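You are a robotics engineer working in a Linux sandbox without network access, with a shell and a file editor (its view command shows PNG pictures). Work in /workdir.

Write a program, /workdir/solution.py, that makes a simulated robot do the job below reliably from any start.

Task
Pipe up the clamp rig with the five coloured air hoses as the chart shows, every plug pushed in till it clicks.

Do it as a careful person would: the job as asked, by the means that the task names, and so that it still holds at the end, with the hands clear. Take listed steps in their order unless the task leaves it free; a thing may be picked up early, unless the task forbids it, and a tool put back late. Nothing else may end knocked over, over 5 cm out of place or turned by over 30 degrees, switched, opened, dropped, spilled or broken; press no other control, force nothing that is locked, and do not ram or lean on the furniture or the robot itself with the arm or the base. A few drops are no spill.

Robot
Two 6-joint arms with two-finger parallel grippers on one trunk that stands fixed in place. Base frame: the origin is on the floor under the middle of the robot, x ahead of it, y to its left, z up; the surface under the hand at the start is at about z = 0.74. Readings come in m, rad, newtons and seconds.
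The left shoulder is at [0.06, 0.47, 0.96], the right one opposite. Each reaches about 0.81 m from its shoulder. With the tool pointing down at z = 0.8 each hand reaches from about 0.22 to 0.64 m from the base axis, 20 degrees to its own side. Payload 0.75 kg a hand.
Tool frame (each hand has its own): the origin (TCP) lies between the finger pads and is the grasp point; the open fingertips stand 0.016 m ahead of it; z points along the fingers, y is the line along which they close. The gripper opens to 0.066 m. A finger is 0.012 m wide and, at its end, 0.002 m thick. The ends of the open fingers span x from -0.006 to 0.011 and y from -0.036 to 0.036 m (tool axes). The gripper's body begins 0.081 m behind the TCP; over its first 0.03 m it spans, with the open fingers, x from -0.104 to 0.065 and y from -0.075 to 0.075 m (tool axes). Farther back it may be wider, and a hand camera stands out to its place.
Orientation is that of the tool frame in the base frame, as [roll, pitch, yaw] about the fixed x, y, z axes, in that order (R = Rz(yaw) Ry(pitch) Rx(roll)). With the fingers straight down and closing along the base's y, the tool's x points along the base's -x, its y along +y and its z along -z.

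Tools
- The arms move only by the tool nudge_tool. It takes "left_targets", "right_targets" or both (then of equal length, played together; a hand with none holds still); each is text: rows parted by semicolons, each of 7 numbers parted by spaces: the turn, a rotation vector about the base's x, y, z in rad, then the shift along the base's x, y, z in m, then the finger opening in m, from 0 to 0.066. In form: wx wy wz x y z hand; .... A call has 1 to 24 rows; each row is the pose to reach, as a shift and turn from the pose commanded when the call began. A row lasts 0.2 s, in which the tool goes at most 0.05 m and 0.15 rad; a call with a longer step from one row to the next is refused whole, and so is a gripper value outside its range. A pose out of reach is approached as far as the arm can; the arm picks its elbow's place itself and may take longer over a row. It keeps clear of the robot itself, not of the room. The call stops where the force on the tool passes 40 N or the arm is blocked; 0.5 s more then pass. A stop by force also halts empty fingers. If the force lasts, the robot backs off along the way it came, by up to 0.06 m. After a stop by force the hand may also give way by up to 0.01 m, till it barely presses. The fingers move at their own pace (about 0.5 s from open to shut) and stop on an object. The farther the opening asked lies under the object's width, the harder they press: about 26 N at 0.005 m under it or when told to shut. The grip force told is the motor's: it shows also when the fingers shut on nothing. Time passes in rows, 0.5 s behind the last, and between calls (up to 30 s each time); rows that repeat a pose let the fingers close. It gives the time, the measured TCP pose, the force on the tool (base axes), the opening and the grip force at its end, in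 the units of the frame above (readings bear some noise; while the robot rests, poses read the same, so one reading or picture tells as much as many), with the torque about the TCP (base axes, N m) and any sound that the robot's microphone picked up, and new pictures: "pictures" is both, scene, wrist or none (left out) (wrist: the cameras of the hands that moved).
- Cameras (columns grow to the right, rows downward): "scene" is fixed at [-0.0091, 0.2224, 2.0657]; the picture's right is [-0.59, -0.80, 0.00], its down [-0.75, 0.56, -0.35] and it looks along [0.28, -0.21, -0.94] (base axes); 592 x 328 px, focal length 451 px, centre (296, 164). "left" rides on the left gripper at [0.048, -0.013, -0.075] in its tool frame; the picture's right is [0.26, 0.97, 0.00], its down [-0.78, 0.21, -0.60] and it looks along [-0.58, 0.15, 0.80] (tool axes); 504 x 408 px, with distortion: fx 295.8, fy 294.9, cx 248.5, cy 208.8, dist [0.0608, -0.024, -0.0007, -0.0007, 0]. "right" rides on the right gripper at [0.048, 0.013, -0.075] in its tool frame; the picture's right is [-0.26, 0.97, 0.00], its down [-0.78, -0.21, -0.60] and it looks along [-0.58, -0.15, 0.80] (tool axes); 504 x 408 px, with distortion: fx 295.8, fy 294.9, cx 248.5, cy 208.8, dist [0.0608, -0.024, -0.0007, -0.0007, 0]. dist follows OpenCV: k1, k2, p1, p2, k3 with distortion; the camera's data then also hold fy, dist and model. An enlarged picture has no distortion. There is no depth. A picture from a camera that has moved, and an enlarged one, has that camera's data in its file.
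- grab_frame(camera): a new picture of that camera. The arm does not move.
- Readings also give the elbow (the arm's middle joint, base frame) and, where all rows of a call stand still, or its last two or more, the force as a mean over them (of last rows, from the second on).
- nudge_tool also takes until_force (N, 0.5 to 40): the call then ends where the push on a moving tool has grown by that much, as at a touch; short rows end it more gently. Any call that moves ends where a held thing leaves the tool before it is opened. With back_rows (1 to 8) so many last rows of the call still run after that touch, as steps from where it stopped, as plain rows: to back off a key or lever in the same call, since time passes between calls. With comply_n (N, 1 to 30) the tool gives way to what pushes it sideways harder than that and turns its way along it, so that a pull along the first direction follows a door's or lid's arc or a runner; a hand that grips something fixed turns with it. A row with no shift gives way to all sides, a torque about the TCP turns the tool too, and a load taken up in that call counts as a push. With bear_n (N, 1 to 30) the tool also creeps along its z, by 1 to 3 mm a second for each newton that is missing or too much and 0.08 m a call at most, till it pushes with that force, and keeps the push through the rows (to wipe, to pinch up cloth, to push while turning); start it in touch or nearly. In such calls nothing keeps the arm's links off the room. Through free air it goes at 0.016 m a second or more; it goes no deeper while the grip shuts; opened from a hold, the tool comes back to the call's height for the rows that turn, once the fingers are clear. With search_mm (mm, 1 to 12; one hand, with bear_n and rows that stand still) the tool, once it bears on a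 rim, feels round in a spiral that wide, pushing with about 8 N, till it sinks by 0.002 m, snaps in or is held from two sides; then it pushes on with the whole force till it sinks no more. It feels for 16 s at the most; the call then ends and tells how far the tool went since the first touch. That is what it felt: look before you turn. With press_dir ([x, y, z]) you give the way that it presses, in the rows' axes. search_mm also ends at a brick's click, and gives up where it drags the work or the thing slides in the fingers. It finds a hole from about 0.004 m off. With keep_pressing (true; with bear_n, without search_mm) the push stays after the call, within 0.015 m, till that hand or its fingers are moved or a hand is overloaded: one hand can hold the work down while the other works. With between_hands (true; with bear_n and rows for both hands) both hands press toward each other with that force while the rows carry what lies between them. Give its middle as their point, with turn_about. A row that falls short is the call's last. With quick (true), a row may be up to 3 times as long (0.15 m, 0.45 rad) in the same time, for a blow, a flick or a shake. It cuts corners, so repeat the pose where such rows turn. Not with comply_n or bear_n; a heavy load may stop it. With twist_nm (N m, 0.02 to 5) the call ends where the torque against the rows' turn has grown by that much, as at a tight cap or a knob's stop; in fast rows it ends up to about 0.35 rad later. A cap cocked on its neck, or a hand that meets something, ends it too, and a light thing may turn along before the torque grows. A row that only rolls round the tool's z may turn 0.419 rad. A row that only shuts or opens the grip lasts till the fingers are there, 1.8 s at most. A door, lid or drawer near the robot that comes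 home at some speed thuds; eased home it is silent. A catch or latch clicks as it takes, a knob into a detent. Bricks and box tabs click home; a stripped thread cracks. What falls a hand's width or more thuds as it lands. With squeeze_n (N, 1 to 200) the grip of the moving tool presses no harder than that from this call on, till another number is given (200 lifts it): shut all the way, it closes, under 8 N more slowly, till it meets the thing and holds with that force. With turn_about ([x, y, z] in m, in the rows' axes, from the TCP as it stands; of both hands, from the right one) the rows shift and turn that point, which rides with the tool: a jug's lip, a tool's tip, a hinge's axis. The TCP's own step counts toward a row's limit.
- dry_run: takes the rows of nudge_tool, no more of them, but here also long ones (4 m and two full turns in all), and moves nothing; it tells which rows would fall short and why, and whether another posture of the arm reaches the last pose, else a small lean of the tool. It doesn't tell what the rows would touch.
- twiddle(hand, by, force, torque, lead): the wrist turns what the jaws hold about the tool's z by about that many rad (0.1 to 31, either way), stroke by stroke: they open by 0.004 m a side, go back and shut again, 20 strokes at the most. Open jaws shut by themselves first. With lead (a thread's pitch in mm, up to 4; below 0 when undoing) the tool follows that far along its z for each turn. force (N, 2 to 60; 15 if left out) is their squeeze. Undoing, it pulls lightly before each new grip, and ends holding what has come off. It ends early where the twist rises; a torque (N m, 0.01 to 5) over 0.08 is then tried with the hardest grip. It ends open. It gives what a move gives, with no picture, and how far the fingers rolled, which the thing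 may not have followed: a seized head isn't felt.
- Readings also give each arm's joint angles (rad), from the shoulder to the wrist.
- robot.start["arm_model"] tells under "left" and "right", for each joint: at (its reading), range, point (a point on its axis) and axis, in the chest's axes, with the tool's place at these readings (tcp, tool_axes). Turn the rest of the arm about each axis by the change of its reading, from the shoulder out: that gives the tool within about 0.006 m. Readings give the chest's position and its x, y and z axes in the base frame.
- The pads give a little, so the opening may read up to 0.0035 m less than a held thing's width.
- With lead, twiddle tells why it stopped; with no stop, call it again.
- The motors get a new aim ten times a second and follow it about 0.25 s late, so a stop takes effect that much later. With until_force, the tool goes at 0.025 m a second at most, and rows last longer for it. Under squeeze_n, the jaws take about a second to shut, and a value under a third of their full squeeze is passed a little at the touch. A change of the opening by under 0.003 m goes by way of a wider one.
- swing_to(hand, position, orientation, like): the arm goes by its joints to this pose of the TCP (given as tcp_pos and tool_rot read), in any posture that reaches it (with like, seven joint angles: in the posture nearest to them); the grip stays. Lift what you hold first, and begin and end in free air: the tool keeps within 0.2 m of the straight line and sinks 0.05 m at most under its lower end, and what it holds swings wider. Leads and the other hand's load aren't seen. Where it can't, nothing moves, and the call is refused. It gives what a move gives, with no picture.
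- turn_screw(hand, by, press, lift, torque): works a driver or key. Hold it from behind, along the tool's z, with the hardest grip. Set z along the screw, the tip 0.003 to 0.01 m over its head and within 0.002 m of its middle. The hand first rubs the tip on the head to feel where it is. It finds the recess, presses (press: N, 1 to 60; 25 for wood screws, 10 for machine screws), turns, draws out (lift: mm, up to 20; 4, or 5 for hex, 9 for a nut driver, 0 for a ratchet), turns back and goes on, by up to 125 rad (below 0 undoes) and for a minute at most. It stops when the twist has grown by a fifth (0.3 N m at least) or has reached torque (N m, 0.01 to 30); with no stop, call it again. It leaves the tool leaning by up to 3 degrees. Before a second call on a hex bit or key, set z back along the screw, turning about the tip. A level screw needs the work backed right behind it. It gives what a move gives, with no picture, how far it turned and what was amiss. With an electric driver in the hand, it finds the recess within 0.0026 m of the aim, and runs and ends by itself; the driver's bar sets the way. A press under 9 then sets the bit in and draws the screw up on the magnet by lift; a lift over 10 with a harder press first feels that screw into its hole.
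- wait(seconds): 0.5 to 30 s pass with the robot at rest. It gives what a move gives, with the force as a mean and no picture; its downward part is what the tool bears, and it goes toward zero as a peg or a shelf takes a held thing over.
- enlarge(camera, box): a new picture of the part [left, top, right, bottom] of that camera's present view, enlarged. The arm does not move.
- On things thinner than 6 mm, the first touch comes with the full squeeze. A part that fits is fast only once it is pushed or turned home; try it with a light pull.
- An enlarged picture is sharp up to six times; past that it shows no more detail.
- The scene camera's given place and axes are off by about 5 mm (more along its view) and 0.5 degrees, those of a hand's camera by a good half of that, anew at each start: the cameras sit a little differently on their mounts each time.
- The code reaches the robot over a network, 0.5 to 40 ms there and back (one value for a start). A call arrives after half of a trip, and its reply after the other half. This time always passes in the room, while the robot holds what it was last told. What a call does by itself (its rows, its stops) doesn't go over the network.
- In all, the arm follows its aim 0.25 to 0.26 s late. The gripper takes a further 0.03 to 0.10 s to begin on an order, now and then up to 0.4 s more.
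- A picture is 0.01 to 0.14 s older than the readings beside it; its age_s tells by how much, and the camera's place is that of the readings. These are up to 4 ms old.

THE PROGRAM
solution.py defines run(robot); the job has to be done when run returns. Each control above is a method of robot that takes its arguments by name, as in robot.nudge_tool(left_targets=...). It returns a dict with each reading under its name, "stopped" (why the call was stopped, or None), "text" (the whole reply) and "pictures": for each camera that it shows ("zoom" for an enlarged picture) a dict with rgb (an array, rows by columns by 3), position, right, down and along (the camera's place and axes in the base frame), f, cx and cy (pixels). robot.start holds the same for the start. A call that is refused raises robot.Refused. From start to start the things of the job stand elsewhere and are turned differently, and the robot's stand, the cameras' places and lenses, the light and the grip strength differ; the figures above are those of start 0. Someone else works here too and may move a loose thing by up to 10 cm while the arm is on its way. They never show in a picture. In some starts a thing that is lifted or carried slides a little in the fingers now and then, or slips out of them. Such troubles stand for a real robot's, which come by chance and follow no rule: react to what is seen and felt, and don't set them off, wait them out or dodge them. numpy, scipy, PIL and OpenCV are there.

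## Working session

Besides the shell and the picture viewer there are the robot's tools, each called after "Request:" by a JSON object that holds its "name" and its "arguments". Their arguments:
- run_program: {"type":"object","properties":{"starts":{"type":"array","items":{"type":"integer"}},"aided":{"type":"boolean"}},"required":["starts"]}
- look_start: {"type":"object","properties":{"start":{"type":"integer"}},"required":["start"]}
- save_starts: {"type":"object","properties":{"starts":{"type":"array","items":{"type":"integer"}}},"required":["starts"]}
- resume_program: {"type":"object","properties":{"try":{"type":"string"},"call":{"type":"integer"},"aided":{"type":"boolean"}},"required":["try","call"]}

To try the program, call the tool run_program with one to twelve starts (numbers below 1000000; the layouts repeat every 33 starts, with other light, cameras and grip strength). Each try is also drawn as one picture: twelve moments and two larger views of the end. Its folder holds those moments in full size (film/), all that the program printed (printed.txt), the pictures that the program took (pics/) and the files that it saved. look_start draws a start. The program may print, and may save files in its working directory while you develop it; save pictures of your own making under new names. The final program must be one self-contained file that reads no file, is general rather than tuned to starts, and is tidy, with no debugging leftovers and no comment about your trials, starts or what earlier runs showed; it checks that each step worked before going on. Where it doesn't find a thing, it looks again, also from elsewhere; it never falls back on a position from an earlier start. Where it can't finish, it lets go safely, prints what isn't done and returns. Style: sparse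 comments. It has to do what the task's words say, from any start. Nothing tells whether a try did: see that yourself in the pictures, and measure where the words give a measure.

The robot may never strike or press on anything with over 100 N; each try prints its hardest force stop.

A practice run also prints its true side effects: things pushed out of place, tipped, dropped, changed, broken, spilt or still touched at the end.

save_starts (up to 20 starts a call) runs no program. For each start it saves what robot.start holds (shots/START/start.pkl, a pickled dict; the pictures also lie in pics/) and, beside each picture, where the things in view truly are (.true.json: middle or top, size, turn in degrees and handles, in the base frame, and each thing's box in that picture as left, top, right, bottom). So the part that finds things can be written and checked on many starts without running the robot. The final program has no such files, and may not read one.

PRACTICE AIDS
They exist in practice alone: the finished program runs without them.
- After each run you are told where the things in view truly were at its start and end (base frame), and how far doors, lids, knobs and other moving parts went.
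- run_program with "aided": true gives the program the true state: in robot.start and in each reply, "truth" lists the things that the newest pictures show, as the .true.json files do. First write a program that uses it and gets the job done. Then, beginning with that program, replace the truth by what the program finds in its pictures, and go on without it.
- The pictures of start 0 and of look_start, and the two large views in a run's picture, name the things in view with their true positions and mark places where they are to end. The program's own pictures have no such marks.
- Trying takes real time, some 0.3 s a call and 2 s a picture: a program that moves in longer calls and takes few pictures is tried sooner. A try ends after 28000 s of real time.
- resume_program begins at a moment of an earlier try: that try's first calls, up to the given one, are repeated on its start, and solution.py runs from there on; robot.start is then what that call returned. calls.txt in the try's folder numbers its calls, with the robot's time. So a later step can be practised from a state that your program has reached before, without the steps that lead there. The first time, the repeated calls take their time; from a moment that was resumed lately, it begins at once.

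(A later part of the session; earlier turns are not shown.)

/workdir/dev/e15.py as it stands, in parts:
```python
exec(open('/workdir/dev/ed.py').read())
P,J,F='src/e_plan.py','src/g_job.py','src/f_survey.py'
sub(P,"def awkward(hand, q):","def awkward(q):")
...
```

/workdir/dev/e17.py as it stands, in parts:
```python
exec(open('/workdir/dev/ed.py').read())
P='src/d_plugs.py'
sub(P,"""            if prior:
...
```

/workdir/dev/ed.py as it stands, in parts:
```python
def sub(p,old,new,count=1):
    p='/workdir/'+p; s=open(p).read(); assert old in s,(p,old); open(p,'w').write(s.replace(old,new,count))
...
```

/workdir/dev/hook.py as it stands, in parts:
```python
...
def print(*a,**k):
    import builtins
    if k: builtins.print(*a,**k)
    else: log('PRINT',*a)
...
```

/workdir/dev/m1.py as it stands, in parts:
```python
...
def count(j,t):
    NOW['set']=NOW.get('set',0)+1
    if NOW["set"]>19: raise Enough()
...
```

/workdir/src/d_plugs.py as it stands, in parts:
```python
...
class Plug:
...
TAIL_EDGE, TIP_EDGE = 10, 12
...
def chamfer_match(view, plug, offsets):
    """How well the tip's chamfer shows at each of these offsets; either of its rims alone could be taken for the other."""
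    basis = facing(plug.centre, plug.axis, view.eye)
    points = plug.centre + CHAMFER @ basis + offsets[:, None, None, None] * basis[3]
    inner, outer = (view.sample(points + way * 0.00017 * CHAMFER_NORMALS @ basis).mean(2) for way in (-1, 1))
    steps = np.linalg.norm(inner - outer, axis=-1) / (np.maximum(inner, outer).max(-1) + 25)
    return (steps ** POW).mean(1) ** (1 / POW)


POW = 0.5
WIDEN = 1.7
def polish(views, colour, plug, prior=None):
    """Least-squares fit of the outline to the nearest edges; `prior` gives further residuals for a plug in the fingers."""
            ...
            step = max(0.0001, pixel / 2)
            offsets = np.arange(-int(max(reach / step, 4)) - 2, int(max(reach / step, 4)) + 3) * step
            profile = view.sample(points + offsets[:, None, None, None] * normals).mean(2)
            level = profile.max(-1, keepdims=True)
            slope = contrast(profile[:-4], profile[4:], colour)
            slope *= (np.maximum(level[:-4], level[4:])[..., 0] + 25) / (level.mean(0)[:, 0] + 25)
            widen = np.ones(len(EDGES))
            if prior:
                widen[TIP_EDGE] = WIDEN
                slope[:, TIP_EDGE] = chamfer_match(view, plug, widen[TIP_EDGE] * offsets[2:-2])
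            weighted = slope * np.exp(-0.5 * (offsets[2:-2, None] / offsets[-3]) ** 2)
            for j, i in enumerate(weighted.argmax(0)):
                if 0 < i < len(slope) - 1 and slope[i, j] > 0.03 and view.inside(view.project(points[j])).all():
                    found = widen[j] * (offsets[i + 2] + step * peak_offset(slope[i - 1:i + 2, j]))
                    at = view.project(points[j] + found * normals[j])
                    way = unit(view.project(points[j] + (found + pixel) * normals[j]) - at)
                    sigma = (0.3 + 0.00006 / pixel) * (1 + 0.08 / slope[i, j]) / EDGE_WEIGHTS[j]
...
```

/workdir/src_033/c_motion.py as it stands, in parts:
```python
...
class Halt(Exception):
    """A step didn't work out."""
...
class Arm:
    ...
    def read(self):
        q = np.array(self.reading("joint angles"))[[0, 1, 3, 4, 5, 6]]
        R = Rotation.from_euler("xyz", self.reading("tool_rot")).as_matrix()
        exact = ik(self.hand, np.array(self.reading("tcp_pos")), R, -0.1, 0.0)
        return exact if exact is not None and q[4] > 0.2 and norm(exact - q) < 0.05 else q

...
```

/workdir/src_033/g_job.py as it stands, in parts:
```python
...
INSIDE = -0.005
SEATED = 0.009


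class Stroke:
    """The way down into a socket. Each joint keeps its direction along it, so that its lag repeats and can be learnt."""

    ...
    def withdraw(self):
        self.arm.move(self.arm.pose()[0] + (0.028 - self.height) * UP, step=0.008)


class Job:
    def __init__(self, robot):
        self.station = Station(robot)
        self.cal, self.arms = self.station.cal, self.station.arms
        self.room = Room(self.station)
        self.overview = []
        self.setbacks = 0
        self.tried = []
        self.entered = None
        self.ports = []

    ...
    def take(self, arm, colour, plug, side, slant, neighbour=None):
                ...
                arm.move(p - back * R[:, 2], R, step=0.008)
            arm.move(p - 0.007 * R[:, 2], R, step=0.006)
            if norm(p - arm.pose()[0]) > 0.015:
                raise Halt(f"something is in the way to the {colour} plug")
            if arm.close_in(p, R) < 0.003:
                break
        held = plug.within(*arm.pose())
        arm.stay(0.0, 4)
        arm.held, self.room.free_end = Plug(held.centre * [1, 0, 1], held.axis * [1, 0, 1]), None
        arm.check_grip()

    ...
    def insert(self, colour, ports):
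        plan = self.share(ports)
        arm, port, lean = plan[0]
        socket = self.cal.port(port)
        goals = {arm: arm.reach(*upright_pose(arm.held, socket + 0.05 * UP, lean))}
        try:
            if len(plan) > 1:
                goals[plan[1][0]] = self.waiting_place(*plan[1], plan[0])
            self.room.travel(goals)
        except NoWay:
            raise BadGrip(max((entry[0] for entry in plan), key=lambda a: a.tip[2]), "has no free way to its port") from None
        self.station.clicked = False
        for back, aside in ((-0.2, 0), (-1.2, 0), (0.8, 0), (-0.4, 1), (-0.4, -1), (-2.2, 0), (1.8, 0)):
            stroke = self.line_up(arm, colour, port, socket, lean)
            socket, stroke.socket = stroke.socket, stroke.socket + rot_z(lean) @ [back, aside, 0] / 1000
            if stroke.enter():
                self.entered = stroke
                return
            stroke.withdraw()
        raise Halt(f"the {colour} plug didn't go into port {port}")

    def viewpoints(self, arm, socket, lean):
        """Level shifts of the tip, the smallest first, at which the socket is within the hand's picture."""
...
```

```bash
cd /workdir; cat dev/ed.py; python3 - <<'EOF'
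import re
p='src/d_plugs.py'; s=open(p).read()
s=s.replace("    return (steps ** POW).mean(1) ** (1 / POW)\n\n\nPOW = 0.5\nWIDEN = 1.7\n","    return np.sqrt(steps).mean(1) ** 2\n\n\n")
s=s.replace("widen[TIP_EDGE] = WIDEN","widen[TIP_EDGE] = 2.2")
assert 'POW' not in s and 'WIDEN' not in s
open(p,'w').write(s)
p='src/g_job.py'; s=open(p).read()
s=s.replace("""SEATED = 0.009
""","""SEATED = 0.009
# Where the tip is tried round the socket's middle (mm, toward the hand and aside): first closely, then more widely.
ENTRIES = (((-0.2, 0), (-1.2, 0), (0.8, 0), (-0.4, 1), (-0.4, -1), (-2.2, 0), (1.8, 0)),
           ((-3.2, 0), (2.8, 0), (-1.7, 1.4), (-1.7, -1.4), (0.8, 1.6), (0.8, -1.6), (-4.2, 0)))
""")
s=s.replace("""        for back, aside in ((-0.2, 0), (-1.2, 0), (0.8, 0), (-0.4, 1), (-0.4, -1), (-2.2, 0), (1.8, 0)):
""","""        for back, aside in ENTRIES[self.missed.count(arm.grip) % 2]:
""")
print(s.count('ENTRIES'))
EOF
sed -n 290,312p src/g_job.py; cat src/e_plan.py
```

```text
def sub(p,old,new,count=1):
    p='/workdir/'+p; s=open(p).read(); assert old in s,(p,old); open(p,'w').write(s.replace(old,new,count))
def between(p,a,b,new):
    p='/workdir/'+p; s=open(p).read(); i=s.index(a); j=s.index(b,i) if b else len(s); open(p,'w').write(s[:i]+new+s[j:])
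2
                        for h in (rise, rise / 2) for d in (0.237, 0.275) for b in bearings]
                views.append(self.look_from(arm, aim, eyes, -UP, 0.12))
            views = [view for view in views if view]
            plugs = [plug for toward in (-UP, None) for plug in find_plugs(views, colour, low, high, toward)]
            rated = [(plug.score + 0.15 * (plug.axis[2] < -0.4), plug) for plug in plugs if plug.centre[2] > low[2]]
            rating, plug = max(rated, key=lambda pair: pair[0], default=(0, None))
            if rating > 0.4:
                plug = polish(views, colour, plug)
                return plug, trace_hose(views, colour, plug)
        return None

    def hanging_grasp(self, taker, plug, hose, ports, holder_q):
        """The best way to grip a hanging plug: (cost, side, slant)."""
        facing = heading(np.radians(-120) * MIRROR[taker.hand])
        options = self.room.grasps(taker, plug, self.room.slants(taker, ports), body(self.other(taker), holder_q), hose)
        return min(((cost + 0.5 * angle_between(side, facing), side, slant) for cost, side, slant in options),
                   key=lambda option: option[0], default=(np.inf, None, None))

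    def better_hang(self, holder, plug, hose, ports, place, cost):
        """Joint angles at which the hose, turned about the vertical, is easier to take over, and where its plug then is; or None."""
        (p, R), best = holder.pose(), None
        for angle, pivot in itertools.product(np.radians(range(-180, 180, 30)), (place, plug.centre)):
            T = rot_z(angle)

# ---------------------------------------------------------------- planning

# The rig's parts in its own frame (mm, from corner to corner).
RIG_PARTS = np.array([[(-37, -118, -40), (18, 119, 0)], [(-139, 46, -40), (-94, 144, 0)], [(-139, -99, -40), (-94, 0, 0)],
                      [(-36, 156, -40), (18, 204, 10)], [(-158, -143, -52), (41, 214, -40)], [(18, -100, -40), (43, 100, -2)],
                      [(-129, -143, -40), (-105, 190, -8)], [(18, 165, -52), (110, 195, 0)]]) / 1000
PLATFORM = np.array([[(-0.5, -0.6, 0.0), (0.18, 0.6, 0.825)]])
HOSE_LENGTH = 0.33
GRIP_AT = -0.0105
RELEASE = 0.025
SLANT = np.radians(50)
DOWN = np.diag([-1.0, 1.0, -1.0])


def park_pose(hand):
    return np.array([0.30, -0.40 * MIRROR[hand], 1.06]), DOWN


def lattice(xs, ys, zs):
    return np.array(list(itertools.product(xs, ys, zs)), float) / 1000


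HAND_BODY = np.vstack([lattice((-30, 0, 30), range(-75, 76, 25), (-81, -110)), lattice((48, 65), (-22, 0, 22), (-68, -95)),
                       lattice((-97, -65), (-25, 0, 25), (-98,)), lattice((-104, -70), (-25, 25), (-118, -150)),
                       lattice((-35, 35), (-40, 40), (-150, -200))])


def finger_points(opening):
    return np.array([(x, side * y, 0.016 - back) for back in (0, 0.012, 0.026, 0.042, 0.06, 0.08) for side in (-1, 1)
                     for x in (-0.0021 - 0.33 * min(back, 0.06), 0.0079 + 0.22 * min(back, 0.06))
                     for y in (opening / 2, opening / 2 + 0.002 + 0.42 * min(back, 0.06))])


def body(arm, q, opening=None):
    """Balls that cover an arm from the elbow on: middles and radii."""
    elbow, wrist, p, R = chain(arm.hand, q + arm.error[:6])
    local = np.vstack([finger_points(max(arm.opening, 0.015) if opening is None else opening), HAND_BODY])
    forearm = np.linspace(elbow, wrist, 7)
    return (np.vstack([p + (local + arm.error[12:]) @ R.T, forearm]),
            np.r_[np.clip(0.08 * (0.016 - local[:, 2]), 0, 0.006), np.full(len(forearm), 0.04)])


def box_gap(points, boxes):
    over = np.maximum(boxes[:, 0] - points[:, None], points[:, None] - boxes[:, 1])
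    return (np.linalg.norm(np.maximum(over, 0), axis=-1) + np.minimum(over.max(-1), 0)).min(1)


def ball_gap(a, b):
    return float((cdist(a[0], b[0]) - a[1][:, None] - b[1]).min())


def grasp_pose(plug, side, slant, depth=0.011):
    """The tool pose for gripping a plug from this side, the fingers slanting toward its tip."""
    side = unit(side - plug.axis * (side @ plug.axis))
    R = frame(plug.axis * np.cos(slant) - side * np.sin(slant), plug.axis)
    return plug.at(GRIP_AT) - R @ [0.003, 0, depth], R


def upright_pose(held, tip, lean):
    """The tool pose that stands a held plug tip down at this point, the hand leaning toward the bearing `lean`."""
    R = frame(-UP, -heading(lean)) @ frame(held.axis, UP).T
    return tip - R @ held.at(TIP), R


def nominal_hold(slant=SLANT):
    axis = np.array([np.sin(slant), 0, np.cos(slant)])
    return Plug([0.003, 0, 0.010] - GRIP_AT * axis, axis)


def near_port(arm, ports):
    return min(ports, key=lambda name: MIRROR[arm.hand] * PORTS[name][1])


def ahead(points, p, R):
    """How far these points are in front of a hand that holds a plug upright, and how far above the plug."""
    local = (points - p) @ R - [0.003, 0, 0.008]
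    return local @ [-np.cos(SLANT), 0, np.sin(SLANT)], local @ [-np.sin(SLANT), 0, -np.cos(SLANT)]


def awkward(q):
    """A cost for postures near a straight wrist, a straight elbow or a joint's end."""
    ends = np.minimum(q - Q_LOW, Q_HIGH - q).min()
    return 8 * max(0, 0.4 - q[4]) + 3 * max(0, 0.6 - q[2]) + 5 * max(0, 0.25 - ends)


def arch(a, b):
    """Points along a hose whose plugs stand at these two places."""
    s = np.linspace(0, np.pi, 15)[:, None]
    return a + (b - a) * (1 - np.cos(s)) / 2 + UP * (0.036 + (HOSE_LENGTH - 0.5 * norm(b - a)) / 2 * np.sin(s))


class Room:
    """What the arms have to keep clear of, and the ways round it."""

    def __init__(self, station):
        self.station, self.cal = station, station.cal
        self.seated = {}
        self.chart = None
        self.hose = None
        self.free_end = None
        self.blind = []

    @property
    def anchor(self):
        """Where the hose being worked on leaves the rig, if one end of it is in."""
        ports = [name for name, colour in self.seated.items() if colour == self.hose]
        return self.cal.port(ports[0]) + 0.04 * UP if len(ports) == 1 else None

    def gap(self, balls):
        """The least distance to anything hard."""
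        points, radii = balls
        gaps = np.minimum(points[:, 2] - TABLE, box_gap(points, PLATFORM))
        if self.cal.rig is not None:
            local = (points - self.cal.to_world(np.zeros(3))) @ rot_z(self.cal.rig[2])
            plugs = [[PORTS[name] - [0.007, 0.007, 0], PORTS[name] + [0.007, 0.007, 0.06]] for name in self.seated]
            gaps = np.minimum(gaps, box_gap(local, np.array([*RIG_PARTS, *plugs])))
        if self.chart is not None:
            gaps = np.minimum(gaps, self.chart.gap(points))
        return float((gaps - radii).min())

    def brush(self, balls, loose=False):
        """A cost for coming near the hoses that are plugged in at both ends; with `loose`, also near one with a free end."""
        arches = [arch(self.cal.port(a), self.cal.port(b)) for a, b in itertools.combinations(self.seated, 2)
                  if self.seated[a] == self.seated[b]]
        if loose and self.anchor is not None and self.free_end is not None:
            arches.append(arch(self.anchor - 0.04 * UP, self.free_end))
        if not arches:
            return 0.0
        return float(np.maximum(0.03 - (cdist(balls[0], np.vstack(arches)) - balls[1][:, None]).min(0), 0).sum()) * 30

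    def leans(self, arm, held, socket):
        """The bearings toward which this hand can lean to put a plug in a socket, with their costs, best first."""
        options = []
        home = np.arctan2(*(shoulder(arm.hand) - socket)[1::-1])
        for lean in home + np.radians(np.arange(-80, 81, 5)):
            poses = [upright_pose(held, socket + height * UP, lean) for height in (-0.014, 0.05)]
            qs = [arm.solve(*pose) for pose in poses]
            if any(q is None or q[4] < 0.2 for q in qs):
                continue
            balls = body(arm, qs[0], RELEASE)
            gap = self.gap(balls)
            if gap > 0:
                sight = np.linspace(socket, arm.sight(qs[0]).eye, 8)[1:] + 0.008 * UP
                hidden = any(cdist(sight[:, :2], self.cal.port(name)[None, :2]).min() < 0.018 for name in self.seated)
                hidden += sum(norm(place - socket) < 0.02 and abs(bearing - lean) < 0.4 for place, bearing in self.blind)
                twist = np.abs(qs[1] - arm.read())[[3, 5]].sum() if held is arm.held else 0
                cost = (max(awkward(q) for q in qs) + self.brush(balls) + 150 * max(0, 0.008 - gap) + 3 * hidden
                        + 0.3 * abs(lean - home) + 0.4 * max(0, twist - 4.5))
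                options.append((cost, lean))
        return sorted(options)

    def hands_for(self, port):
        """The arms that can plug this port about as well as any."""
        leans = {arm: self.leans(arm, nominal_hold(), self.cal.port(port)) for arm in self.station.arms.values()}
        costs = {arm: options[0][0] for arm, options in leans.items() if options}
        return [arm for arm in costs if costs[arm] < min(costs.values()) + 1.5]

    def slants(self, arm, ports):
        """The slants of grip with which this hand gets to its port about as well as with any."""
        socket = self.cal.port(near_port(arm, ports))
        counts = {s: len(self.leans(arm, nominal_hold(np.radians(s)), socket)) for s in (44, 50, 56, 63)}
        return [s for s in counts if counts[s] >= min(10, 0.6 * max(counts.values())) or not counts[50]]

    def grasps(self, arm, plug, slants, other, hose=None):
        """The ways in which this hand can grip a plug, clear of the other arm's balls: (cost, side, slant)."""
        plug = Plug(np.maximum(plug.centre, [-1, -1, TABLE + BODY_R]), plug.axis)
        across = frame(plug.axis, UP if abs(plug.axis[2]) < 0.9 else heading(0))
        options = []
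        for roll, slant in itertools.product(np.radians(np.arange(0, 360, 10)), np.radians(slants)):
            side = across @ heading(roll)
            p, R = grasp_pose(plug, side, slant)
            qs = [arm.solve(p - back * R[:, 2], R) for back in (0, 0.07)]
            if any(q is None or q[4] < 0.2 for q in qs) or R[2, 2] > 0.1:
                continue
            balls = [body(arm, q, 0.026) for q in qs]
            fingers, rest = (min(self.gap((b[0][part], b[1][part])) for b in balls) for part in (slice(8, 48), slice(48, None)))
            apart = min(ball_gap(b, other) for b in balls)
            if min(fingers, rest) > 0 and self.gap(balls[0]) > -0.003 and apart > 0.02:
                cost = (max(awkward(q) for q in qs) + self.brush(balls[0]) + 3 * abs(slant - SLANT)
                        + 100 * max(0, 0.006 - fingers, 0.012 - rest) + 20 * max(0, 0.05 - apart))
                if hose is None:
                    cost += 2 * (across[2, 0] - side[2]) * across[2, 0]
                else:
                    cost += 80 * max(0, 0.008 - ahead(hose[-4:], p, R)[0].min()) + 0.5 * (across[2, 0] - side[2]) * across[2, 0]
                options.append((cost, side, slant))
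        return options

    def grip_depth(self, arm, plug, side, slant):
        """How near to the tool point the plug can be taken without the fingertips touching anything."""
        for depth in (0.006, 0.0085):
            q = arm.solve(*grasp_pose(plug, side, slant, depth))
            if q is not None and self.gap(body(arm, q, 0.028)) > 0.006:
                return depth
        return 0.011

    def standing_places(self, arm, takers):
        """Joint angles for standing the held plug on its tip, under the arch of its hose, where one of these arms can grip it."""
        axis = nominal_hold(np.clip(arm.held.slant, 0.75, 1.0)).axis
        held, options = Plug(arm.held.at(GRIP_AT) - GRIP_AT * axis, axis), []
        for span, bearing in itertools.product((0.14, 0.17, 0.2, 0.23), np.radians(range(75, 286, 15))):
            spot = (self.anchor + span * heading(bearing)) * [1, 1, 0] + (TABLE + 0.02) * UP
            mine = self.gap((spot[None] + 0.018 * UP, 0)) > 0.03 and self.leans(arm, held, spot)
            theirs = mine and [lean for taker in takers for lean in self.leans(taker, nominal_hold(), spot)]
            if theirs:
                cost = (mine[0][0] + min(theirs)[0] + 15 * abs(span - 0.16) + 3 * max(0, abs(bearing - np.pi) - 1)
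                        + self.brush((arch(self.anchor - 0.04 * UP, spot), np.zeros(15))))
                options.append((cost, arm.reach(*upright_pose(held, spot - 0.014 * UP, mine[0][1]))))
        return [q for _, q in sorted(options, key=lambda option: option[0])]

    def lying_places(self, arm):
        """Joint angles for laying the held plug on the table where it is easy to grip, best first."""
        slant = np.clip(arm.held.slant, SLANT, np.pi - SLANT)
        options = []
        for x, y, bearing in itertools.product((0.29, 0.33, 0.4), np.arange(-0.4, 0.41, 0.05), np.radians(range(60, 301, 30))):
            plug = Plug([x, y, TABLE + 0.025], heading(bearing))
            qs = [arm.solve(*grasp_pose(plug, UP, s)) for s in (slant, SLANT)]
            tail = plug.centre - (np.array([0.45, -0.3 * MIRROR[arm.hand], TABLE]) if self.anchor is None else self.anchor)
            if all(q is not None and q[4] > 0.2 for q in qs) and 0.1 < norm(tail) < HOSE_LENGTH - 0.08:
                balls = [body(arm, q, 0.028) for q in qs]
                winds = self.anchor is not None and abs((qs[0] - arm.read()) @ [-1, 0, 0, 1, 0, 1]) > 2.6
                if min(self.gap(b) for b in balls) > 0.01 and self.gap((plug.centre[None], 0)) > 0.024 and not winds:
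                    cost = sum(awkward(q) + self.brush(b) for q, b in zip(qs, balls))
                    options.append((cost + angle_between(tail, plug.axis), qs[0]))
        return [q for _, q in sorted(options, key=lambda option: option[0])]

    def lifted(self, arm, q, height):
        """The same tool pose higher up, drawn in toward the shoulder as far as need be."""
        p, R = arm.pose_at(q)
        inward = unit((shoulder(arm.hand) - p) * [1, 1, 0])
        for k in range(8):
            high = arm.solve(p + height * UP + 0.02 * k * inward, R)
            if high is not None and high[4] > 0.2:
                return high
        return q

    def travel(self, goals, opening=None, floor=0.0):
        """Takes one or both arms to these joint angles by the best of a few ways; `floor` is the least tool height."""
        arms = self.station.arms.values()
        starts = {arm: arm.read() for arm in arms}
        ends = {**starts, **goals}
        width = {arm: max(arm.opening, opening or 0.015) if arm in goals else None for arm in arms}

        def measure(qs):
            balls = {arm: body(arm, qs[arm], width[arm]) for arm in arms}
            tied = [arm.pose_at(qs[arm]) for arm in arms if arm.held]
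            slack = hook = 1.0
            if len(tied) == 2:
                slack = HOSE_LENGTH - 0.04 - norm(tied[0][0] - tied[1][0])
                # A hose that leads up and back from a hand gets caught on the top of its gripper.
                hook = min(0.08 + np.subtract(*ahead(far[0], *near)) for near, far in (tied, tied[::-1]))
            elif tied and self.anchor is not None:
                slack = HOSE_LENGTH - 0.04 - norm(tied[0][0] - self.anchor)
            return (np.array([min(self.gap(balls[arm]) for arm in goals) - 0.015, ball_gap(*balls.values()) - 0.03, slack, hook,
                              min(arm.pose_at(qs[arm])[0][2] for arm in goals) - floor]),
                    sum(self.brush(balls[arm], not tied) for arm in goals))

        def through(stops):
            stops, way = [starts] + [{**starts, **stop} for stop in stops if stop] + [ends], []
            for a, b in zip(stops, stops[1:]):
                count = int(max(np.abs((b[arm] - a[arm]) * [1.6, 1.6, 1.6, 1, 1, 0.8]).max() for arm in goals) / 0.11) + 1
                way += [{arm: a[arm] + (b[arm] - a[arm]) * (k + 1) / count for arm in arms} for k in range(count)]
            return way

        def detour(arm, share):
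            q = starts[arm] + (ends[arm] - starts[arm]) * np.clip(share + rng.normal(0, 0.15), 0, 1)
            p, R = arm.pose_at(q)
            moved = arm.solve(p + rng.normal([0, -0.02 * MIRROR[arm.hand], 0.03], 0.04), R)
            return q if moved is None or moved[4] < 0.2 else moved

        least = np.minimum(np.minimum(measure(starts)[0], measure(ends)[0]) - 0.003, 0)
        rng = np.random.default_rng(0)
        parked = [None] if any(arm.held for arm in goals) else [None, {a: a.solve(*park_pose(a.hand)) for a in goals}]
        ways = [through([up and {a: self.lifted(a, starts[a], up) for a in goals}, middle,
                         down and {a: self.lifted(a, goals[a], down) for a in goals}])
                for up, down, middle in itertools.product((0, 0.08, 0.18), (0, 0.08, 0.18), parked)]
        best, best_cost = None, np.inf
        for _ in range(6):
            for way in sorted(ways, key=len):
                cost = 0.15 * len(way)
                for qs in way[1::3] + way[2::3] + way[::3]:
                    if cost >= best_cost:
                        break
                    margins, brush = measure(qs)
                    cost += brush if np.all(margins >= least) else np.inf
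                if cost < best_cost:
                    best, best_cost = way, cost
            if best:
                break
            ways = [through([{a: detour(a, share) for a in goals} for share in shares]) for shares in [(0.5,), (0.3, 0.7)] * 40]
        else:
            raise NoWay("there is no free way for the arm")
        self.station.follow({arm: [qs[arm] for qs in best] for arm in goals}, {arm: opening for arm in goals})
        for arm in goals:
            arm.pace = 1.0
```

```bash
cd /workdir; python3 - <<'EOF'
import sys; sys.path.insert(0,'dev')
from ed import *
g='src/g_job.py'
sub(g,"""SEATED = 0.009
""","""SEATED = 0.009
# Where the tip is tried round the socket's middle (mm, toward the hand and aside): closely, then more widely.
ENTRIES = (((-0.2, 0), (-1.2, 0), (0.8, 0), (-0.4, 1), (-0.4, -1), (-2.2, 0), (1.8, 0)),
           ((-3.2, 0), (2.8, 0), (-1.7, 1.4), (-1.7, -1.4), (0.8, 1.6), (0.8, -1.6), (-4.2, 0)))
""")
sub(g,"""        for back, aside in ((-0.2, 0), (-1.2, 0), (0.8, 0), (-0.4, 1), (-0.4, -1), (-2.2, 0), (1.8, 0)):
""","""        for back, aside in ENTRIES[self.missed.count(port) % 2]:
""")
sub(g,"""            stroke.withdraw()
        raise Halt(f"the {colour} plug didn't go into port {port}")
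""","""            stroke.withdraw()
        self.missed.append(port)
        raise Halt(f"the {colour} plug didn't go into port {port}")
""")
sub(g,"""        self.tried = []
        self.entered = None
""","""        self.tried, self.missed = [], []
        self.entered = None
""")
sub(g,"""        arm.held, self.room.free_end = Plug(held.centre * [1, 0, 1], held.axis * [1, 0, 1]), None
""","""        arm.held, self.room.free_end, self.missed = Plug(held.centre * [1, 0, 1], held.axis * [1, 0, 1]), None, []
""")
EOF
grep -n "POW\|WIDEN" src/*.py; cp -r src src_034; sh dev/mk.sh m1
```

```text
ok
```

Request:
{"name": "run_program", "arguments": {"starts": [38,52,53,54,55,56,58,63,64,37,44,59], "aided": true}}

```text
start 38: the program ran to its end; ended at 1519 s after 788 calls; force stops 0; side effects: none; picture: runs/034_start38/film.png
truly, at the start (base frame, m): red air hose middle [0.522, -0.276, 0.749]; red hose plug middle [0.449, -0.334, 0.747], turned -141.0 degrees; red hose plug middle [0.426, -0.299, 0.748], turned -140.0 degrees; blue air hose middle [0.49, 0.353, 0.744]; blue hose plug middle [0.381, 0.33, 0.747], turned -180.0 degrees; blue hose plug middle [0.38, 0.372, 0.747], turned -178.0 degrees; yellow air hose middle [0.54, -0.475, 0.744]; yellow hose plug middle [0.429, -0.487, 0.747], turned 175.0 degrees; yellow hose plug middle [0.432, -0.445, 0.747], turned 176.0 degrees; green air hose middle [0.377, 0.146, 0.744]; green hose plug middle [0.272, 0.103, 0.747], turned 174.0 degrees; green hose plug middle [0.277, 0.144, 0.747], turned 172.0 degrees; white air hose middle [0.302, -0.108, 0.744]; white hose plug middle [0.284, 0.003, 0.747], turned 87.0 degrees; white hose plug middle [0.326, 0.002, 0.747], turned 89.0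 degrees; hose chart middle [0.71, -0.144, 0.873], turned -108.0 degrees
truly, at the end (base frame, m): red air hose middle [0.522, 0.031, 0.895]; red hose plug middle [0.518, 0.011, 0.8], turned 29.0 degrees; red hose plug middle [0.518, 0.095, 0.81], turned 103.0 degrees; blue air hose middle [0.473, -0.013, 0.904]; blue hose plug middle [0.518, -0.037, 0.8], turned 91.0 degrees; blue hose plug middle [0.41, -0.017, 0.8], turned -79.0 degrees; yellow air hose middle [0.456, -0.024, 0.896]; yellow hose plug middle [0.41, 0.037, 0.8], turned 109.0 degrees; yellow hose plug middle [0.518, -0.085, 0.8], turned 67.0 degrees; green air hose middle [0.458, -0.089, 0.897]; green hose plug middle [0.518, -0.133, 0.8], turned 67.0 degrees; green hose plug middle [0.41, -0.108, 0.801], turned -7.0 degrees; white air hose middle [0.467, -0.164, 0.908]; white hose plug middle [0.518, -0.181, 0.8], turned 68.0 degrees; white hose plug middle [0.41, -0.162, 0.8], turned 72.0 degrees

start 52: the program ran to its end; ended at 942 s after 575 calls; force stops 0; side effects: none; picture: runs/034_start52/film.png
truly, at the start (base frame, m): red air hose middle [0.404, -0.311, 0.744]; red hose plug middle [0.297, -0.278, 0.747], turned 152.0 degrees; red hose plug middle [0.317, -0.241, 0.747], turned 152.0 degrees; blue air hose middle [0.529, 0.295, 0.744]; blue hose plug middle [0.42, 0.277, 0.747], turned 179.0 degrees; blue hose plug middle [0.418, 0.302, 0.747], turned -174.0 degrees; yellow air hose middle [0.456, -0.399, 0.744]; yellow hose plug middle [0.354, -0.446, 0.747], turned -166.0 degrees; yellow hose plug middle [0.344, -0.405, 0.747], turned -166.0 degrees; green air hose middle [0.445, 0.215, 0.744]; green hose plug middle [0.344, 0.168, 0.747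], turned -167.0 degrees; green hose plug middle [0.334, 0.208, 0.747], turned -165.0 degrees; white air hose middle [0.321, -0.056, 0.744]; white hose plug middle [0.276, 0.044, 0.747], turned 108.0 degrees; white hose plug middle [0.316, 0.057, 0.747], turned 108.0 degrees; hose chart middle [0.727, 0.014, 0.873], turned -86.0 degrees
truly, at the end (base frame, m): red air hose middle [0.523, 0.045, 0.914]; red hose plug middle [0.518, 0.011, 0.8], turned 11.0 degrees; red hose plug middle [0.518, 0.095, 0.81], turned -84.0 degrees; blue air hose middle [0.473, -0.014, 0.906]; blue hose plug middle [0.518, -0.037, 0.8], turned 101.0 degrees; blue hose plug middle [0.41, -0.017, 0.8], turned -21.0 degrees; yellow air hose middle [0.454, -0.024, 0.897]; yellow hose plug middle [0.41, 0.037, 0.8], turned 114.0 degrees; yellow hose plug middle [0.518, -0.084, 0.8], turned 77.0 degrees; green air hose middle [0.471, -0.109, 0.907]; green hose plug middle [0.518, -0.133, 0.8], turned 93.0 degrees; green hose plug middle [0.41, -0.107, 0.801], turned -18.0 degrees; white air hose middle [0.468, -0.171, 0.908]; white hose plug middle [0.518, -0.181, 0.8], turned 47.0 degrees; white hose plug middle [0.41, -0.162, 0.8], turned 75.0 degrees

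start 53: the program ran to its end; ended at 835 s after 506 calls; force stops 0; side effects: none; picture: runs/034_start53/film.png
truly, at the start (base frame, m): red air hose middle [0.394, -0.182, 0.744]; red hose plug middle [0.288, -0.215, 0.747], turned -174.0 degrees; red hose plug middle [0.283, -0.173, 0.747], turned -173.0 degrees; blue air hose middle [0.457, 0.382, 0.747]; blue hose plug middle [0.352, 0.42, 0.749], turned 37.0 degrees; blue hose plug middle [0.372, 0.456, 0.748], turned 66.0 degrees; yellow air hose middle [0.468, -0.351, 0.744]; yellow hose plug middle [0.357, -0.335, 0.747], turned 161.0 degrees; yellow hose plug middle [0.37, -0.295, 0.747], turned 162.0 degrees; green air hose middle [0.435, 0.37, 0.748]; green hose plug middle [0.34, 0.307, 0.748], turned 23.0 degrees; green hose plug middle [0.326, 0.353, 0.748], turned 129.0 degrees; white air hose middle [0.228, 0.071, 0.743]; white hose plug middle [0.266, 0.177, 0.747], turned 21.0 degrees; white hose plug middle [0.302, 0.156, 0.747], turned 59.0 degrees; hose chart middle [0.74, -0.04, 0.873], turned -89.0 degrees
truly, at the end (base frame, m): red air hose middle [0.524, 0.148, 0.914]; red hose plug middle [0.518, 0.111, 0.8], turned 52.0 degrees; red hose plug middle [0.518, 0.195, 0.81], turned -74.0 degrees; blue air hose middle [0.463, 0.061, 0.907]; blue hose plug middle [0.41, 0.083, 0.8], turned -62.0 degrees; blue hose plug middle [0.518, 0.063, 0.8], turned -99.0 degrees; yellow air hose middle [0.48, 0.085, 0.899]; yellow hose plug middle [0.518, 0.015, 0.8], turned 72.0 degrees; yellow hose plug middle [0.41, 0.137, 0.8], turned -95.0 degrees; green air hose middle [0.463, -0.018, 0.908]; green hose plug middle [0.518, -0.033, 0.8], turned 102.0 degrees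; green hose plug middle [0.41, -0.008, 0.8], turned 127.0 degrees; white air hose middle [0.469, -0.059, 0.908]; white hose plug middle [0.518, -0.08, 0.8], turned 100.0 degrees; white hose plug middle [0.41, -0.061, 0.8], turned 6.0 degrees

start 54: the program ran to its end; ended at 892 s after 524 calls; force stops 0; side effects: none; picture: runs/034_start54/film.png
truly, at the start (base frame, m): red air hose middle [0.467, -0.245, 0.744]; red hose plug middle [0.381, -0.257, 0.747], turned -154.0 degrees; red hose plug middle [0.363, -0.218, 0.747], turned -143.0 degrees; blue air hose middle [0.502, 0.332, 0.744]; blue hose plug middle [0.401, 0.283, 0.747], turned -166.0 degrees; blue hose plug middle [0.391, 0.324, 0.747], turned -165.0 degrees; yellow air hose middle [0.45, -0.403, 0.744]; yellow hose plug middle [0.338, -0.414, 0.747], turned 175.0 degrees; yellow hose plug middle [0.342, -0.372, 0.747], turned 176.0 degrees; green air hose middle [0.517, 0.167, 0.744]; green hose plug middle [0.406, 0.186, 0.747], turned 155.0 degrees; green hose plug middle [0.423, 0.224, 0.747], turned 155.0 degrees; white air hose middle [0.328, -0.013, 0.744]; white hose plug middle [0.326, 0.099, 0.747], turned 79.0 degrees; white hose plug middle [0.367, 0.092, 0.747], turned 81.0 degrees
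truly, at the end (base frame, m): red air hose middle [0.578, 0.014, 0.89]; red hose plug middle [0.567, 0.011, 0.8], turned 39.0 degrees; red hose plug middle [0.568, 0.095, 0.811], turned -35.0 degrees; blue air hose middle [0.521, -0.016, 0.904]; blue hose plug middle [0.568, -0.037, 0.8], turned 85.0 degrees; blue hose plug middle [0.46, -0.017, 0.8], turned -72.0 degrees; yellow air hose middle [0.532, -0.014, 0.898]; yellow hose plug middle [0.568, -0.085, 0.8], turned 65.0 degrees; yellow hose plug middle [0.46, 0.037, 0.8], turned -105.0 degrees; green air hose middle [0.517, -0.106, 0.906]; green hose plug middle [0.568, -0.133, 0.8], turned 94.0 degrees; green hose plug middle [0.46, -0.107, 0.8], turned -18.0 degrees; white air hose middle [0.514, -0.168, 0.908]; white hose plug middle [0.567, -0.181, 0.8], turned 66.0 degrees; white hose plug middle [0.46, -0.162, 0.8], turned 73.0 degrees

start 55: the program ran to its end; ended at 840 s after 484 calls; force stops 0; side effects: none; picture: runs/034_start55/film.png
truly, at the start (base frame, m): red air hose middle [0.426, -0.261, 0.744]; red hose plug middle [0.318, -0.269, 0.747], turned 179.0 degrees; red hose plug middle [0.318, -0.228, 0.747], turned 176.0 degrees; blue air hose middle [0.55, 0.236, 0.746]; blue hose plug middle [0.443, 0.271, 0.748], turned -32.0 degrees; blue hose plug middle [0.47, 0.317, 0.747], turned 158.0 degrees; yellow air hose middle [0.539, -0.338, 0.744]; yellow hose plug middle [0.449, -0.404, 0.747], turned -154.0 degrees; yellow hose plug middle [0.431, -0.367, 0.747], turned -153.0 degrees; green air hose middle [0.452, 0.227, 0.744]; green hose plug middle [0.339, 0.211, 0.747], turned 178.0 degrees; green hose plug middle [0.346, 0.256, 0.747], turned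 173.0 degrees; white air hose middle [0.319, -0.001, 0.744]; white hose plug middle [0.261, 0.088, 0.747], turned 125.0 degrees; white hose plug middle [0.296, 0.111, 0.747], turned 124.0 degrees
truly, at the end (base frame, m): red air hose middle [0.523, 0.045, 0.912]; red hose plug middle [0.518, 0.011, 0.8], turned 72.0 degrees; red hose plug middle [0.518, 0.095, 0.81], turned -82.0 degrees; blue air hose middle [0.472, -0.014, 0.905]; blue hose plug middle [0.517, -0.037, 0.801], turned 113.0 degrees; blue hose plug middle [0.41, -0.017, 0.8], turned -49.0 degrees; yellow air hose middle [0.455, -0.025, 0.896]; yellow hose plug middle [0.41, 0.037, 0.8], turned 118.0 degrees; yellow hose plug middle [0.518, -0.085, 0.8], turned 65.0 degrees; green air hose middle [0.47, -0.112, 0.907]; green hose plug middle [0.518, -0.133, 0.8], turned 87.0 degrees; green hose plug middle [0.41, -0.108, 0.801], turned -16.0 degrees; white air hose middle [0.472, -0.166, 0.907]; white hose plug middle [0.518, -0.181, 0.8], turned 53.0 degrees; white hose plug middle [0.41, -0.162, 0.8], turned 125.0 degrees

start 56: the program ran to its end; ended at 1161 s after 621 calls; force stops 0; side effects: none; picture: runs/034_start56/film.png
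truly, at the start (base frame, m): red air hose middle [0.43, -0.159, 0.785]; red hose plug middle [0.37, -0.237, 0.748], turned 38.0 degrees; red hose plug middle [0.345, -0.203, 0.748], turned -140.0 degrees; blue air hose middle [0.516, 0.388, 0.744]; blue hose plug middle [0.444, 0.303, 0.747], turned -142.0 degrees; blue hose plug middle [0.418, 0.336, 0.747], turned -141.0 degrees; yellow air hose middle [0.518, -0.344, 0.744]; yellow hose plug middle [0.439, -0.424, 0.747], turned -145.0 degrees; yellow hose plug middle [0.415, -0.389, 0.747], turned -144.0 degrees; green air hose middle [0.495, 0.265, 0.744]; green hose plug middle [0.411, 0.191, 0.747], turned -151.0 degrees; green hose plug middle [0.39, 0.228, 0.747], turned -149.0 degrees; white air hose middle [0.367, -0.011, 0.744]; white hose plug middle [0.32, 0.091, 0.747], turned 103.0 degrees; white hose plug middle [0.361, 0.101, 0.747], turned 105.0 degrees; hose chart middle [0.763, 0.022, 0.873], turned -85.0 degrees
truly, at the end (base frame, m): red air hose middle [0.555, 0.041, 0.911]; red hose plug middle [0.568, 0.01, 0.8], turned -61.0 degrees; red hose plug middle [0.568, 0.095, 0.81], turned -170.0 degrees; blue air hose middle [0.524, -0.012, 0.903]; blue hose plug middle [0.568, -0.037, 0.8], turned 92.0 degrees; blue hose plug middle [0.46, -0.017, 0.8], turned -74.0 degrees; yellow air hose middle [0.508, -0.023, 0.897]; yellow hose plug middle [0.461, 0.037, 0.801], turned 118.0 degrees; yellow hose plug middle [0.568, -0.085, 0.8], turned 63.0 degrees; green air hose middle [0.52, -0.11, 0.907]; green hose plug middle [0.568, -0.133, 0.8], turned 84.0 degrees; green hose plug middle [0.46, -0.108, 0.801], turned -22.0 degrees; white air hose middle [0.515, -0.166, 0.909]; white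 hose plug middle [0.568, -0.181, 0.8], turned 60.0 degrees; white hose plug middle [0.46, -0.162, 0.801], turned 69.0 degrees

start 58: the program ran to its end; ended at 960 s after 572 calls; force stops 0; side effects: none; picture: runs/034_start58/film.png
truly, at the start (base frame, m): red air hose middle [0.445, -0.348, 0.744]; red hose plug middle [0.334, -0.333, 0.747], turned 161.0 degrees; red hose plug middle [0.348, -0.293, 0.747], turned 162.0 degrees; blue air hose middle [0.412, 0.293, 0.75]; blue hose plug middle [0.3, 0.293, 0.748], turned 42.0 degrees; blue hose plug middle [0.307, 0.329, 0.748], turned 100.0 degrees; yellow air hose middle [0.341, -0.388, 0.744]; yellow hose plug middle [0.229, -0.399, 0.747], turned 175.0 degrees; yellow hose plug middle [0.233, -0.357, 0.747], turned 175.0 degrees; green air hose middle [0.37, 0.277, 0.745]; green hose plug middle [0.284, 0.203, 0.748], turned 127.0 degrees; green hose plug middle [0.264, 0.246, 0.748], turned 129.0 degrees; white air hose middle [0.241, -0.129, 0.744]; white hose plug middle [0.226, -0.018, 0.747], turned 86.0 degrees; white hose plug middle [0.268, -0.02, 0.747], turned 87.0 degrees; hose chart middle [0.661, -0.07, 0.873], turned -89.0 degrees
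truly, at the end (base frame, m): red air hose middle [0.474, 0.045, 0.914]; red hose plug middle [0.468, 0.011, 0.8], turned 22.0 degrees; red hose plug middle [0.468, 0.095, 0.81], turned -89.0 degrees; blue air hose middle [0.413, -0.033, 0.908]; blue hose plug middle [0.36, -0.016, 0.8], turned -75.0 degrees; blue hose plug middle [0.468, -0.037, 0.8], turned -101.0 degrees; yellow air hose middle [0.432, -0.014, 0.897]; yellow hose plug middle [0.468, -0.085, 0.8], turned 63.0 degrees; yellow hose plug middle [0.36, 0.037, 0.8], turned -113.0 degrees; green air hose middle [0.419, -0.11, 0.908]; green hose plug middle [0.467, -0.133, 0.8], turned 99.0 degrees; white air hose middle [0.416, -0.155, 0.9]; white hose plug middle [0.36, -0.162, 0.8], turned 114.0 degrees; white hose plug middle [0.468, -0.181, 0.8], turned 75.0 degrees

start 63: the program ran to its end; ended at 956 s after 547 calls; force stops 0; side effects: none; picture: runs/034_start63/film.png
truly, at the start (base frame, m): red air hose middle [0.471, -0.348, 0.744]; red hose plug middle [0.361, -0.329, 0.747], turned 159.0 degrees; red hose plug middle [0.376, -0.29, 0.747], turned 160.0 degrees; blue air hose middle [0.534, 0.306, 0.744]; blue hose plug middle [0.429, 0.342, 0.747], turned 154.0 degrees; blue hose plug middle [0.439, 0.361, 0.747], turned 162.0 degrees; yellow air hose middle [0.485, -0.497, 0.744]; yellow hose plug middle [0.373, -0.491, 0.747], turned 166.0 degrees; yellow hose plug middle [0.383, -0.45, 0.747], turned 167.0 degrees; green air hose middle [0.427, 0.258, 0.744]; green hose plug middle [0.336, 0.193, 0.747], turned -155.0 degrees; green hose plug middle [0.319, 0.229, 0.747], turned -154.0 degrees; white air hose middle [0.305, -0.022, 0.744]; white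 hose plug middle [0.288, 0.089, 0.747], turned 87.0 degrees; white hose plug middle [0.33, 0.087, 0.747], turned 88.0 degrees
truly, at the end (base frame, m): red air hose middle [0.526, 0.048, 0.914]; red hose plug middle [0.518, 0.011, 0.8], turned 18.0 degrees; red hose plug middle [0.518, 0.095, 0.811], turned -53.0 degrees; blue air hose middle [0.459, -0.018, 0.907]; blue hose plug middle [0.41, -0.017, 0.801], turned -65.0 degrees; blue hose plug middle [0.518, -0.037, 0.8], turned -132.0 degrees; yellow air hose middle [0.469, -0.02, 0.895]; yellow hose plug middle [0.41, 0.037, 0.8], turned 82.0 degrees; yellow hose plug middle [0.517, -0.085, 0.8], turned 67.0 degrees; green air hose middle [0.469, -0.112, 0.907]; green hose plug middle [0.518, -0.133, 0.8], turned 78.0 degrees; white air hose middle [0.465, -0.169, 0.909]; white hose plug middle [0.517, -0.181, 0.8], turned 63.0 degrees; white hose plug middle [0.41, -0.162, 0.8], turned 72.0 degrees

start 64: the program ran to its end; ended at 879 s after 519 calls; force stops 0; side effects: none; picture: runs/034_start64/film.png
truly, at the start (base frame, m): red air hose middle [0.505, -0.323, 0.744]; red hose plug middle [0.395, -0.304, 0.747], turned 159.0 degrees; red hose plug middle [0.41, -0.264, 0.747], turned 160.0 degrees; blue air hose middle [0.527, 0.265, 0.75]; blue hose plug middle [0.43, 0.309, 0.749], turned 43.0 degrees; blue hose plug middle [0.448, 0.34, 0.748], turned 42.0 degrees; yellow air hose middle [0.478, -0.469, 0.744]; yellow hose plug middle [0.369, -0.444, 0.747], turned 156.0 degrees; yellow hose plug middle [0.386, -0.405, 0.747], turned 157.0 degrees; green air hose middle [0.561, 0.26, 0.747]; green hose plug middle [0.472, 0.195, 0.748], turned 125.0 degrees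; green hose plug middle [0.463, 0.21, 0.748], turned 101.0 degrees; white air hose middle [0.372, -0.152, 0.744]; white hose plug middle [0.319, -0.059, 0.747], turned 119.0 degrees; white hose plug middle [0.356, -0.039, 0.747], turned 118.0 degrees
truly, at the end (base frame, m): red air hose middle [0.579, 0.047, 0.913]; red hose plug middle [0.568, 0.011, 0.8], turned 23.0 degrees; red hose plug middle [0.568, 0.095, 0.81], turned -32.0 degrees; blue air hose middle [0.512, -0.023, 0.908]; blue hose plug middle [0.568, -0.037, 0.8], turned 102.0 degrees; blue hose plug middle [0.46, -0.017, 0.8], turned 100.0 degrees; yellow air hose middle [0.531, -0.015, 0.899]; yellow hose plug middle [0.568, -0.085, 0.8], turned 63.0 degrees; yellow hose plug middle [0.46, 0.037, 0.801], turned -98.0 degrees; green air hose middle [0.519, -0.113, 0.907]; green hose plug middle [0.568, -0.133, 0.8], turned 79.0 degrees; green hose plug middle [0.46, -0.107, 0.801], turned -16.0 degrees; white air hose middle [0.523, -0.174, 0.907]; white hose plug middle [0.568, -0.181, 0.8], turned 44.0 degrees; white hose plug middle [0.46, -0.162, 0.8], turned 65.0 degrees

start 37: the program ran to its end; ended at 3494 s after 1426 calls; force stops 0; side effects: none; picture: runs/034_start37/film.png
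truly, at the start (base frame, m): red air hose middle [0.374, -0.295, 0.744]; red hose plug middle [0.268, -0.258, 0.747], turned 150.0 degrees; red hose plug middle [0.288, -0.224, 0.748], turned 91.0 degrees; blue air hose middle [0.381, 0.27, 0.744]; blue hose plug middle [0.27, 0.295, 0.747], turned 150.0 degrees; blue hose plug middle [0.291, 0.332, 0.747], turned 149.0 degrees; yellow air hose middle [0.444, -0.44, 0.744]; yellow hose plug middle [0.332, -0.428, 0.747], turned 163.0 degrees; yellow hose plug middle [0.344, -0.388, 0.747], turned 164.0 degrees; green air hose middle [0.557, 0.206, 0.744]; green hose plug middle [0.447, 0.184, 0.747], turned -180.0 degrees; green hose plug middle [0.447, 0.226, 0.747], turned 170.0 degrees; white air hose middle [0.287, -0.173, 0.744]; white hose plug middle [0.281, -0.078, 0.747], turned 73.0 degrees; white hose plug middle [0.321, -0.09, 0.747], turned 68.0 degrees; hose chart middle [0.771, -0.114, 0.873], turned -90.0 degrees
truly, at the end (base frame, m): red air hose middle [0.522, 0.049, 0.914]; red hose plug middle [0.518, 0.011, 0.8], turned 18.0 degrees; red hose plug middle [0.517, 0.095, 0.811], turned -42.0 degrees; blue air hose middle [0.471, -0.002, 0.899]; blue hose plug middle [0.518, -0.037, 0.8], turned 87.0 degrees; blue hose plug middle [0.41, -0.017, 0.8], turned -70.0 degrees; yellow air hose middle [0.473, -0.021, 0.902]; yellow hose plug middle [0.518, -0.084, 0.8], turned 67.0 degrees; yellow hose plug middle [0.41, 0.037, 0.8], turned -108.0 degrees; green air hose middle [0.473, -0.105, 0.906]; green hose plug middle [0.518, -0.133, 0.8], turned 98.0 degrees; green hose plug middle [0.41, -0.107, 0.8], turned -10.0 degrees; white air hose middle [0.452, -0.13, 0.864]; white hose plug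 middle [0.469, -0.08, 0.771], turned 164.0 degrees; white hose plug middle [0.518, -0.181, 0.8], turned 70.0 degrees

start 44: the program ran to its end; ended at 876 s after 521 calls; force stops 0; side effects: none; picture: runs/034_start44/film.png
truly, at the start (base frame, m): red air hose middle [0.419, -0.26, 0.744]; red hose plug middle [0.308, -0.271, 0.747], turned 175.0 degrees; red hose plug middle [0.312, -0.229, 0.747], turned 175.0 degrees; blue air hose middle [0.591, 0.259, 0.744]; blue hose plug middle [0.48, 0.245, 0.747], turned 175.0 degrees; blue hose plug middle [0.483, 0.287, 0.747], turned 177.0 degrees; yellow air hose middle [0.526, -0.389, 0.744]; yellow hose plug middle [0.417, -0.417, 0.747], turned -177.0 degrees; yellow hose plug middle [0.415, -0.375, 0.747], turned -176.0 degrees; green air hose middle [0.425, 0.141, 0.744]; green hose plug middle [0.316, 0.114, 0.748], turned 161.0 degrees; green hose plug middle [0.333, 0.152, 0.747], turned 154.0 degrees; white air hose middle [0.296, -0.103, 0.744]; white hose plug middle [0.32, 0.006, 0.747], turned 65.0 degrees; white hose plug middle [0.358, -0.01, 0.747], turned 67.0 degrees
truly, at the end (base frame, m): red air hose middle [0.574, 0.046, 0.914]; red hose plug middle [0.568, 0.011, 0.8], turned 22.0 degrees; red hose plug middle [0.568, 0.095, 0.811], turned -75.0 degrees; blue air hose middle [0.515, -0.009, 0.906]; blue hose plug middle [0.568, -0.037, 0.8], turned 101.0 degrees; blue hose plug middle [0.46, -0.017, 0.8], turned -19.0 degrees; yellow air hose middle [0.524, -0.016, 0.896]; yellow hose plug middle [0.46, 0.037, 0.8], turned 112.0 degrees; yellow hose plug middle [0.568, -0.085, 0.8], turned 64.0 degrees; green air hose middle [0.508, -0.075, 0.883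]; green hose plug middle [0.568, -0.133, 0.8], turned 66.0 degrees; white air hose middle [0.51, -0.171, 0.9]; white hose plug middle [0.46, -0.162, 0.8], turned 159.0 degrees; white hose plug middle [0.568, -0.181, 0.8], turned 80.0 degrees

start 59: the program ran to its end; ended at 885 s after 515 calls; force stops 0; side effects: none; picture: runs/034_start59/film.png
truly, at the start (base frame, m): red air hose middle [0.392, -0.213, 0.752]; red hose plug middle [0.293, -0.24, 0.748], turned 174.0 degrees; red hose plug middle [0.279, -0.201, 0.747], turned -157.0 degrees; blue air hose middle [0.522, 0.282, 0.744]; blue hose plug middle [0.411, 0.265, 0.747], turned 177.0 degrees; blue hose plug middle [0.413, 0.307, 0.747], turned 179.0 degrees; yellow air hose middle [0.42, -0.453, 0.744]; yellow hose plug middle [0.309, -0.442, 0.747], turned 164.0 degrees; yellow hose plug middle [0.32, -0.402, 0.747], turned 165.0 degrees; green air hose middle [0.365, 0.146, 0.744]; green hose plug middle [0.272, 0.095, 0.748], turned 160.0 degrees; green hose plug middle [0.287, 0.134, 0.747], turned 154.0 degrees; white air hose middle [0.285, -0.162, 0.749]; white hose plug middle [0.267, -0.053, 0.747], turned 81.0 degrees; white hose plug middle [0.309, -0.054, 0.748], turned 86.0 degrees; hose chart middle [0.688, 0.041, 0.873], turned -79.0 degrees
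truly, at the end (base frame, m): red air hose middle [0.544, 0.064, 0.901]; red hose plug middle [0.518, 0.096, 0.811], turned 87.0 degrees; red hose plug middle [0.518, 0.011, 0.8], turned 41.0 degrees; blue air hose middle [0.474, -0.015, 0.904]; blue hose plug middle [0.518, -0.037, 0.8], turned 81.0 degrees; blue hose plug middle [0.411, -0.017, 0.801], turned -75.0 degrees; yellow air hose middle [0.448, -0.032, 0.889]; yellow hose plug middle [0.41, 0.037, 0.8], turned 85.0 degrees; yellow hose plug middle [0.518, -0.085, 0.8], turned 67.0 degrees; green air hose middle [0.452, -0.074, 0.881]; green hose plug middle [0.518, -0.133, 0.8], turned 67.0 degrees; green hose plug middle [0.41, -0.108, 0.8], turned -13.0 degrees; white air hose middle [0.457, -0.174, 0.9]; white hose plug middle [0.41, -0.162, 0.8], turned 178.0 degrees; white hose plug middle [0.518, -0.181, 0.8], turned 89.0 degrees
```

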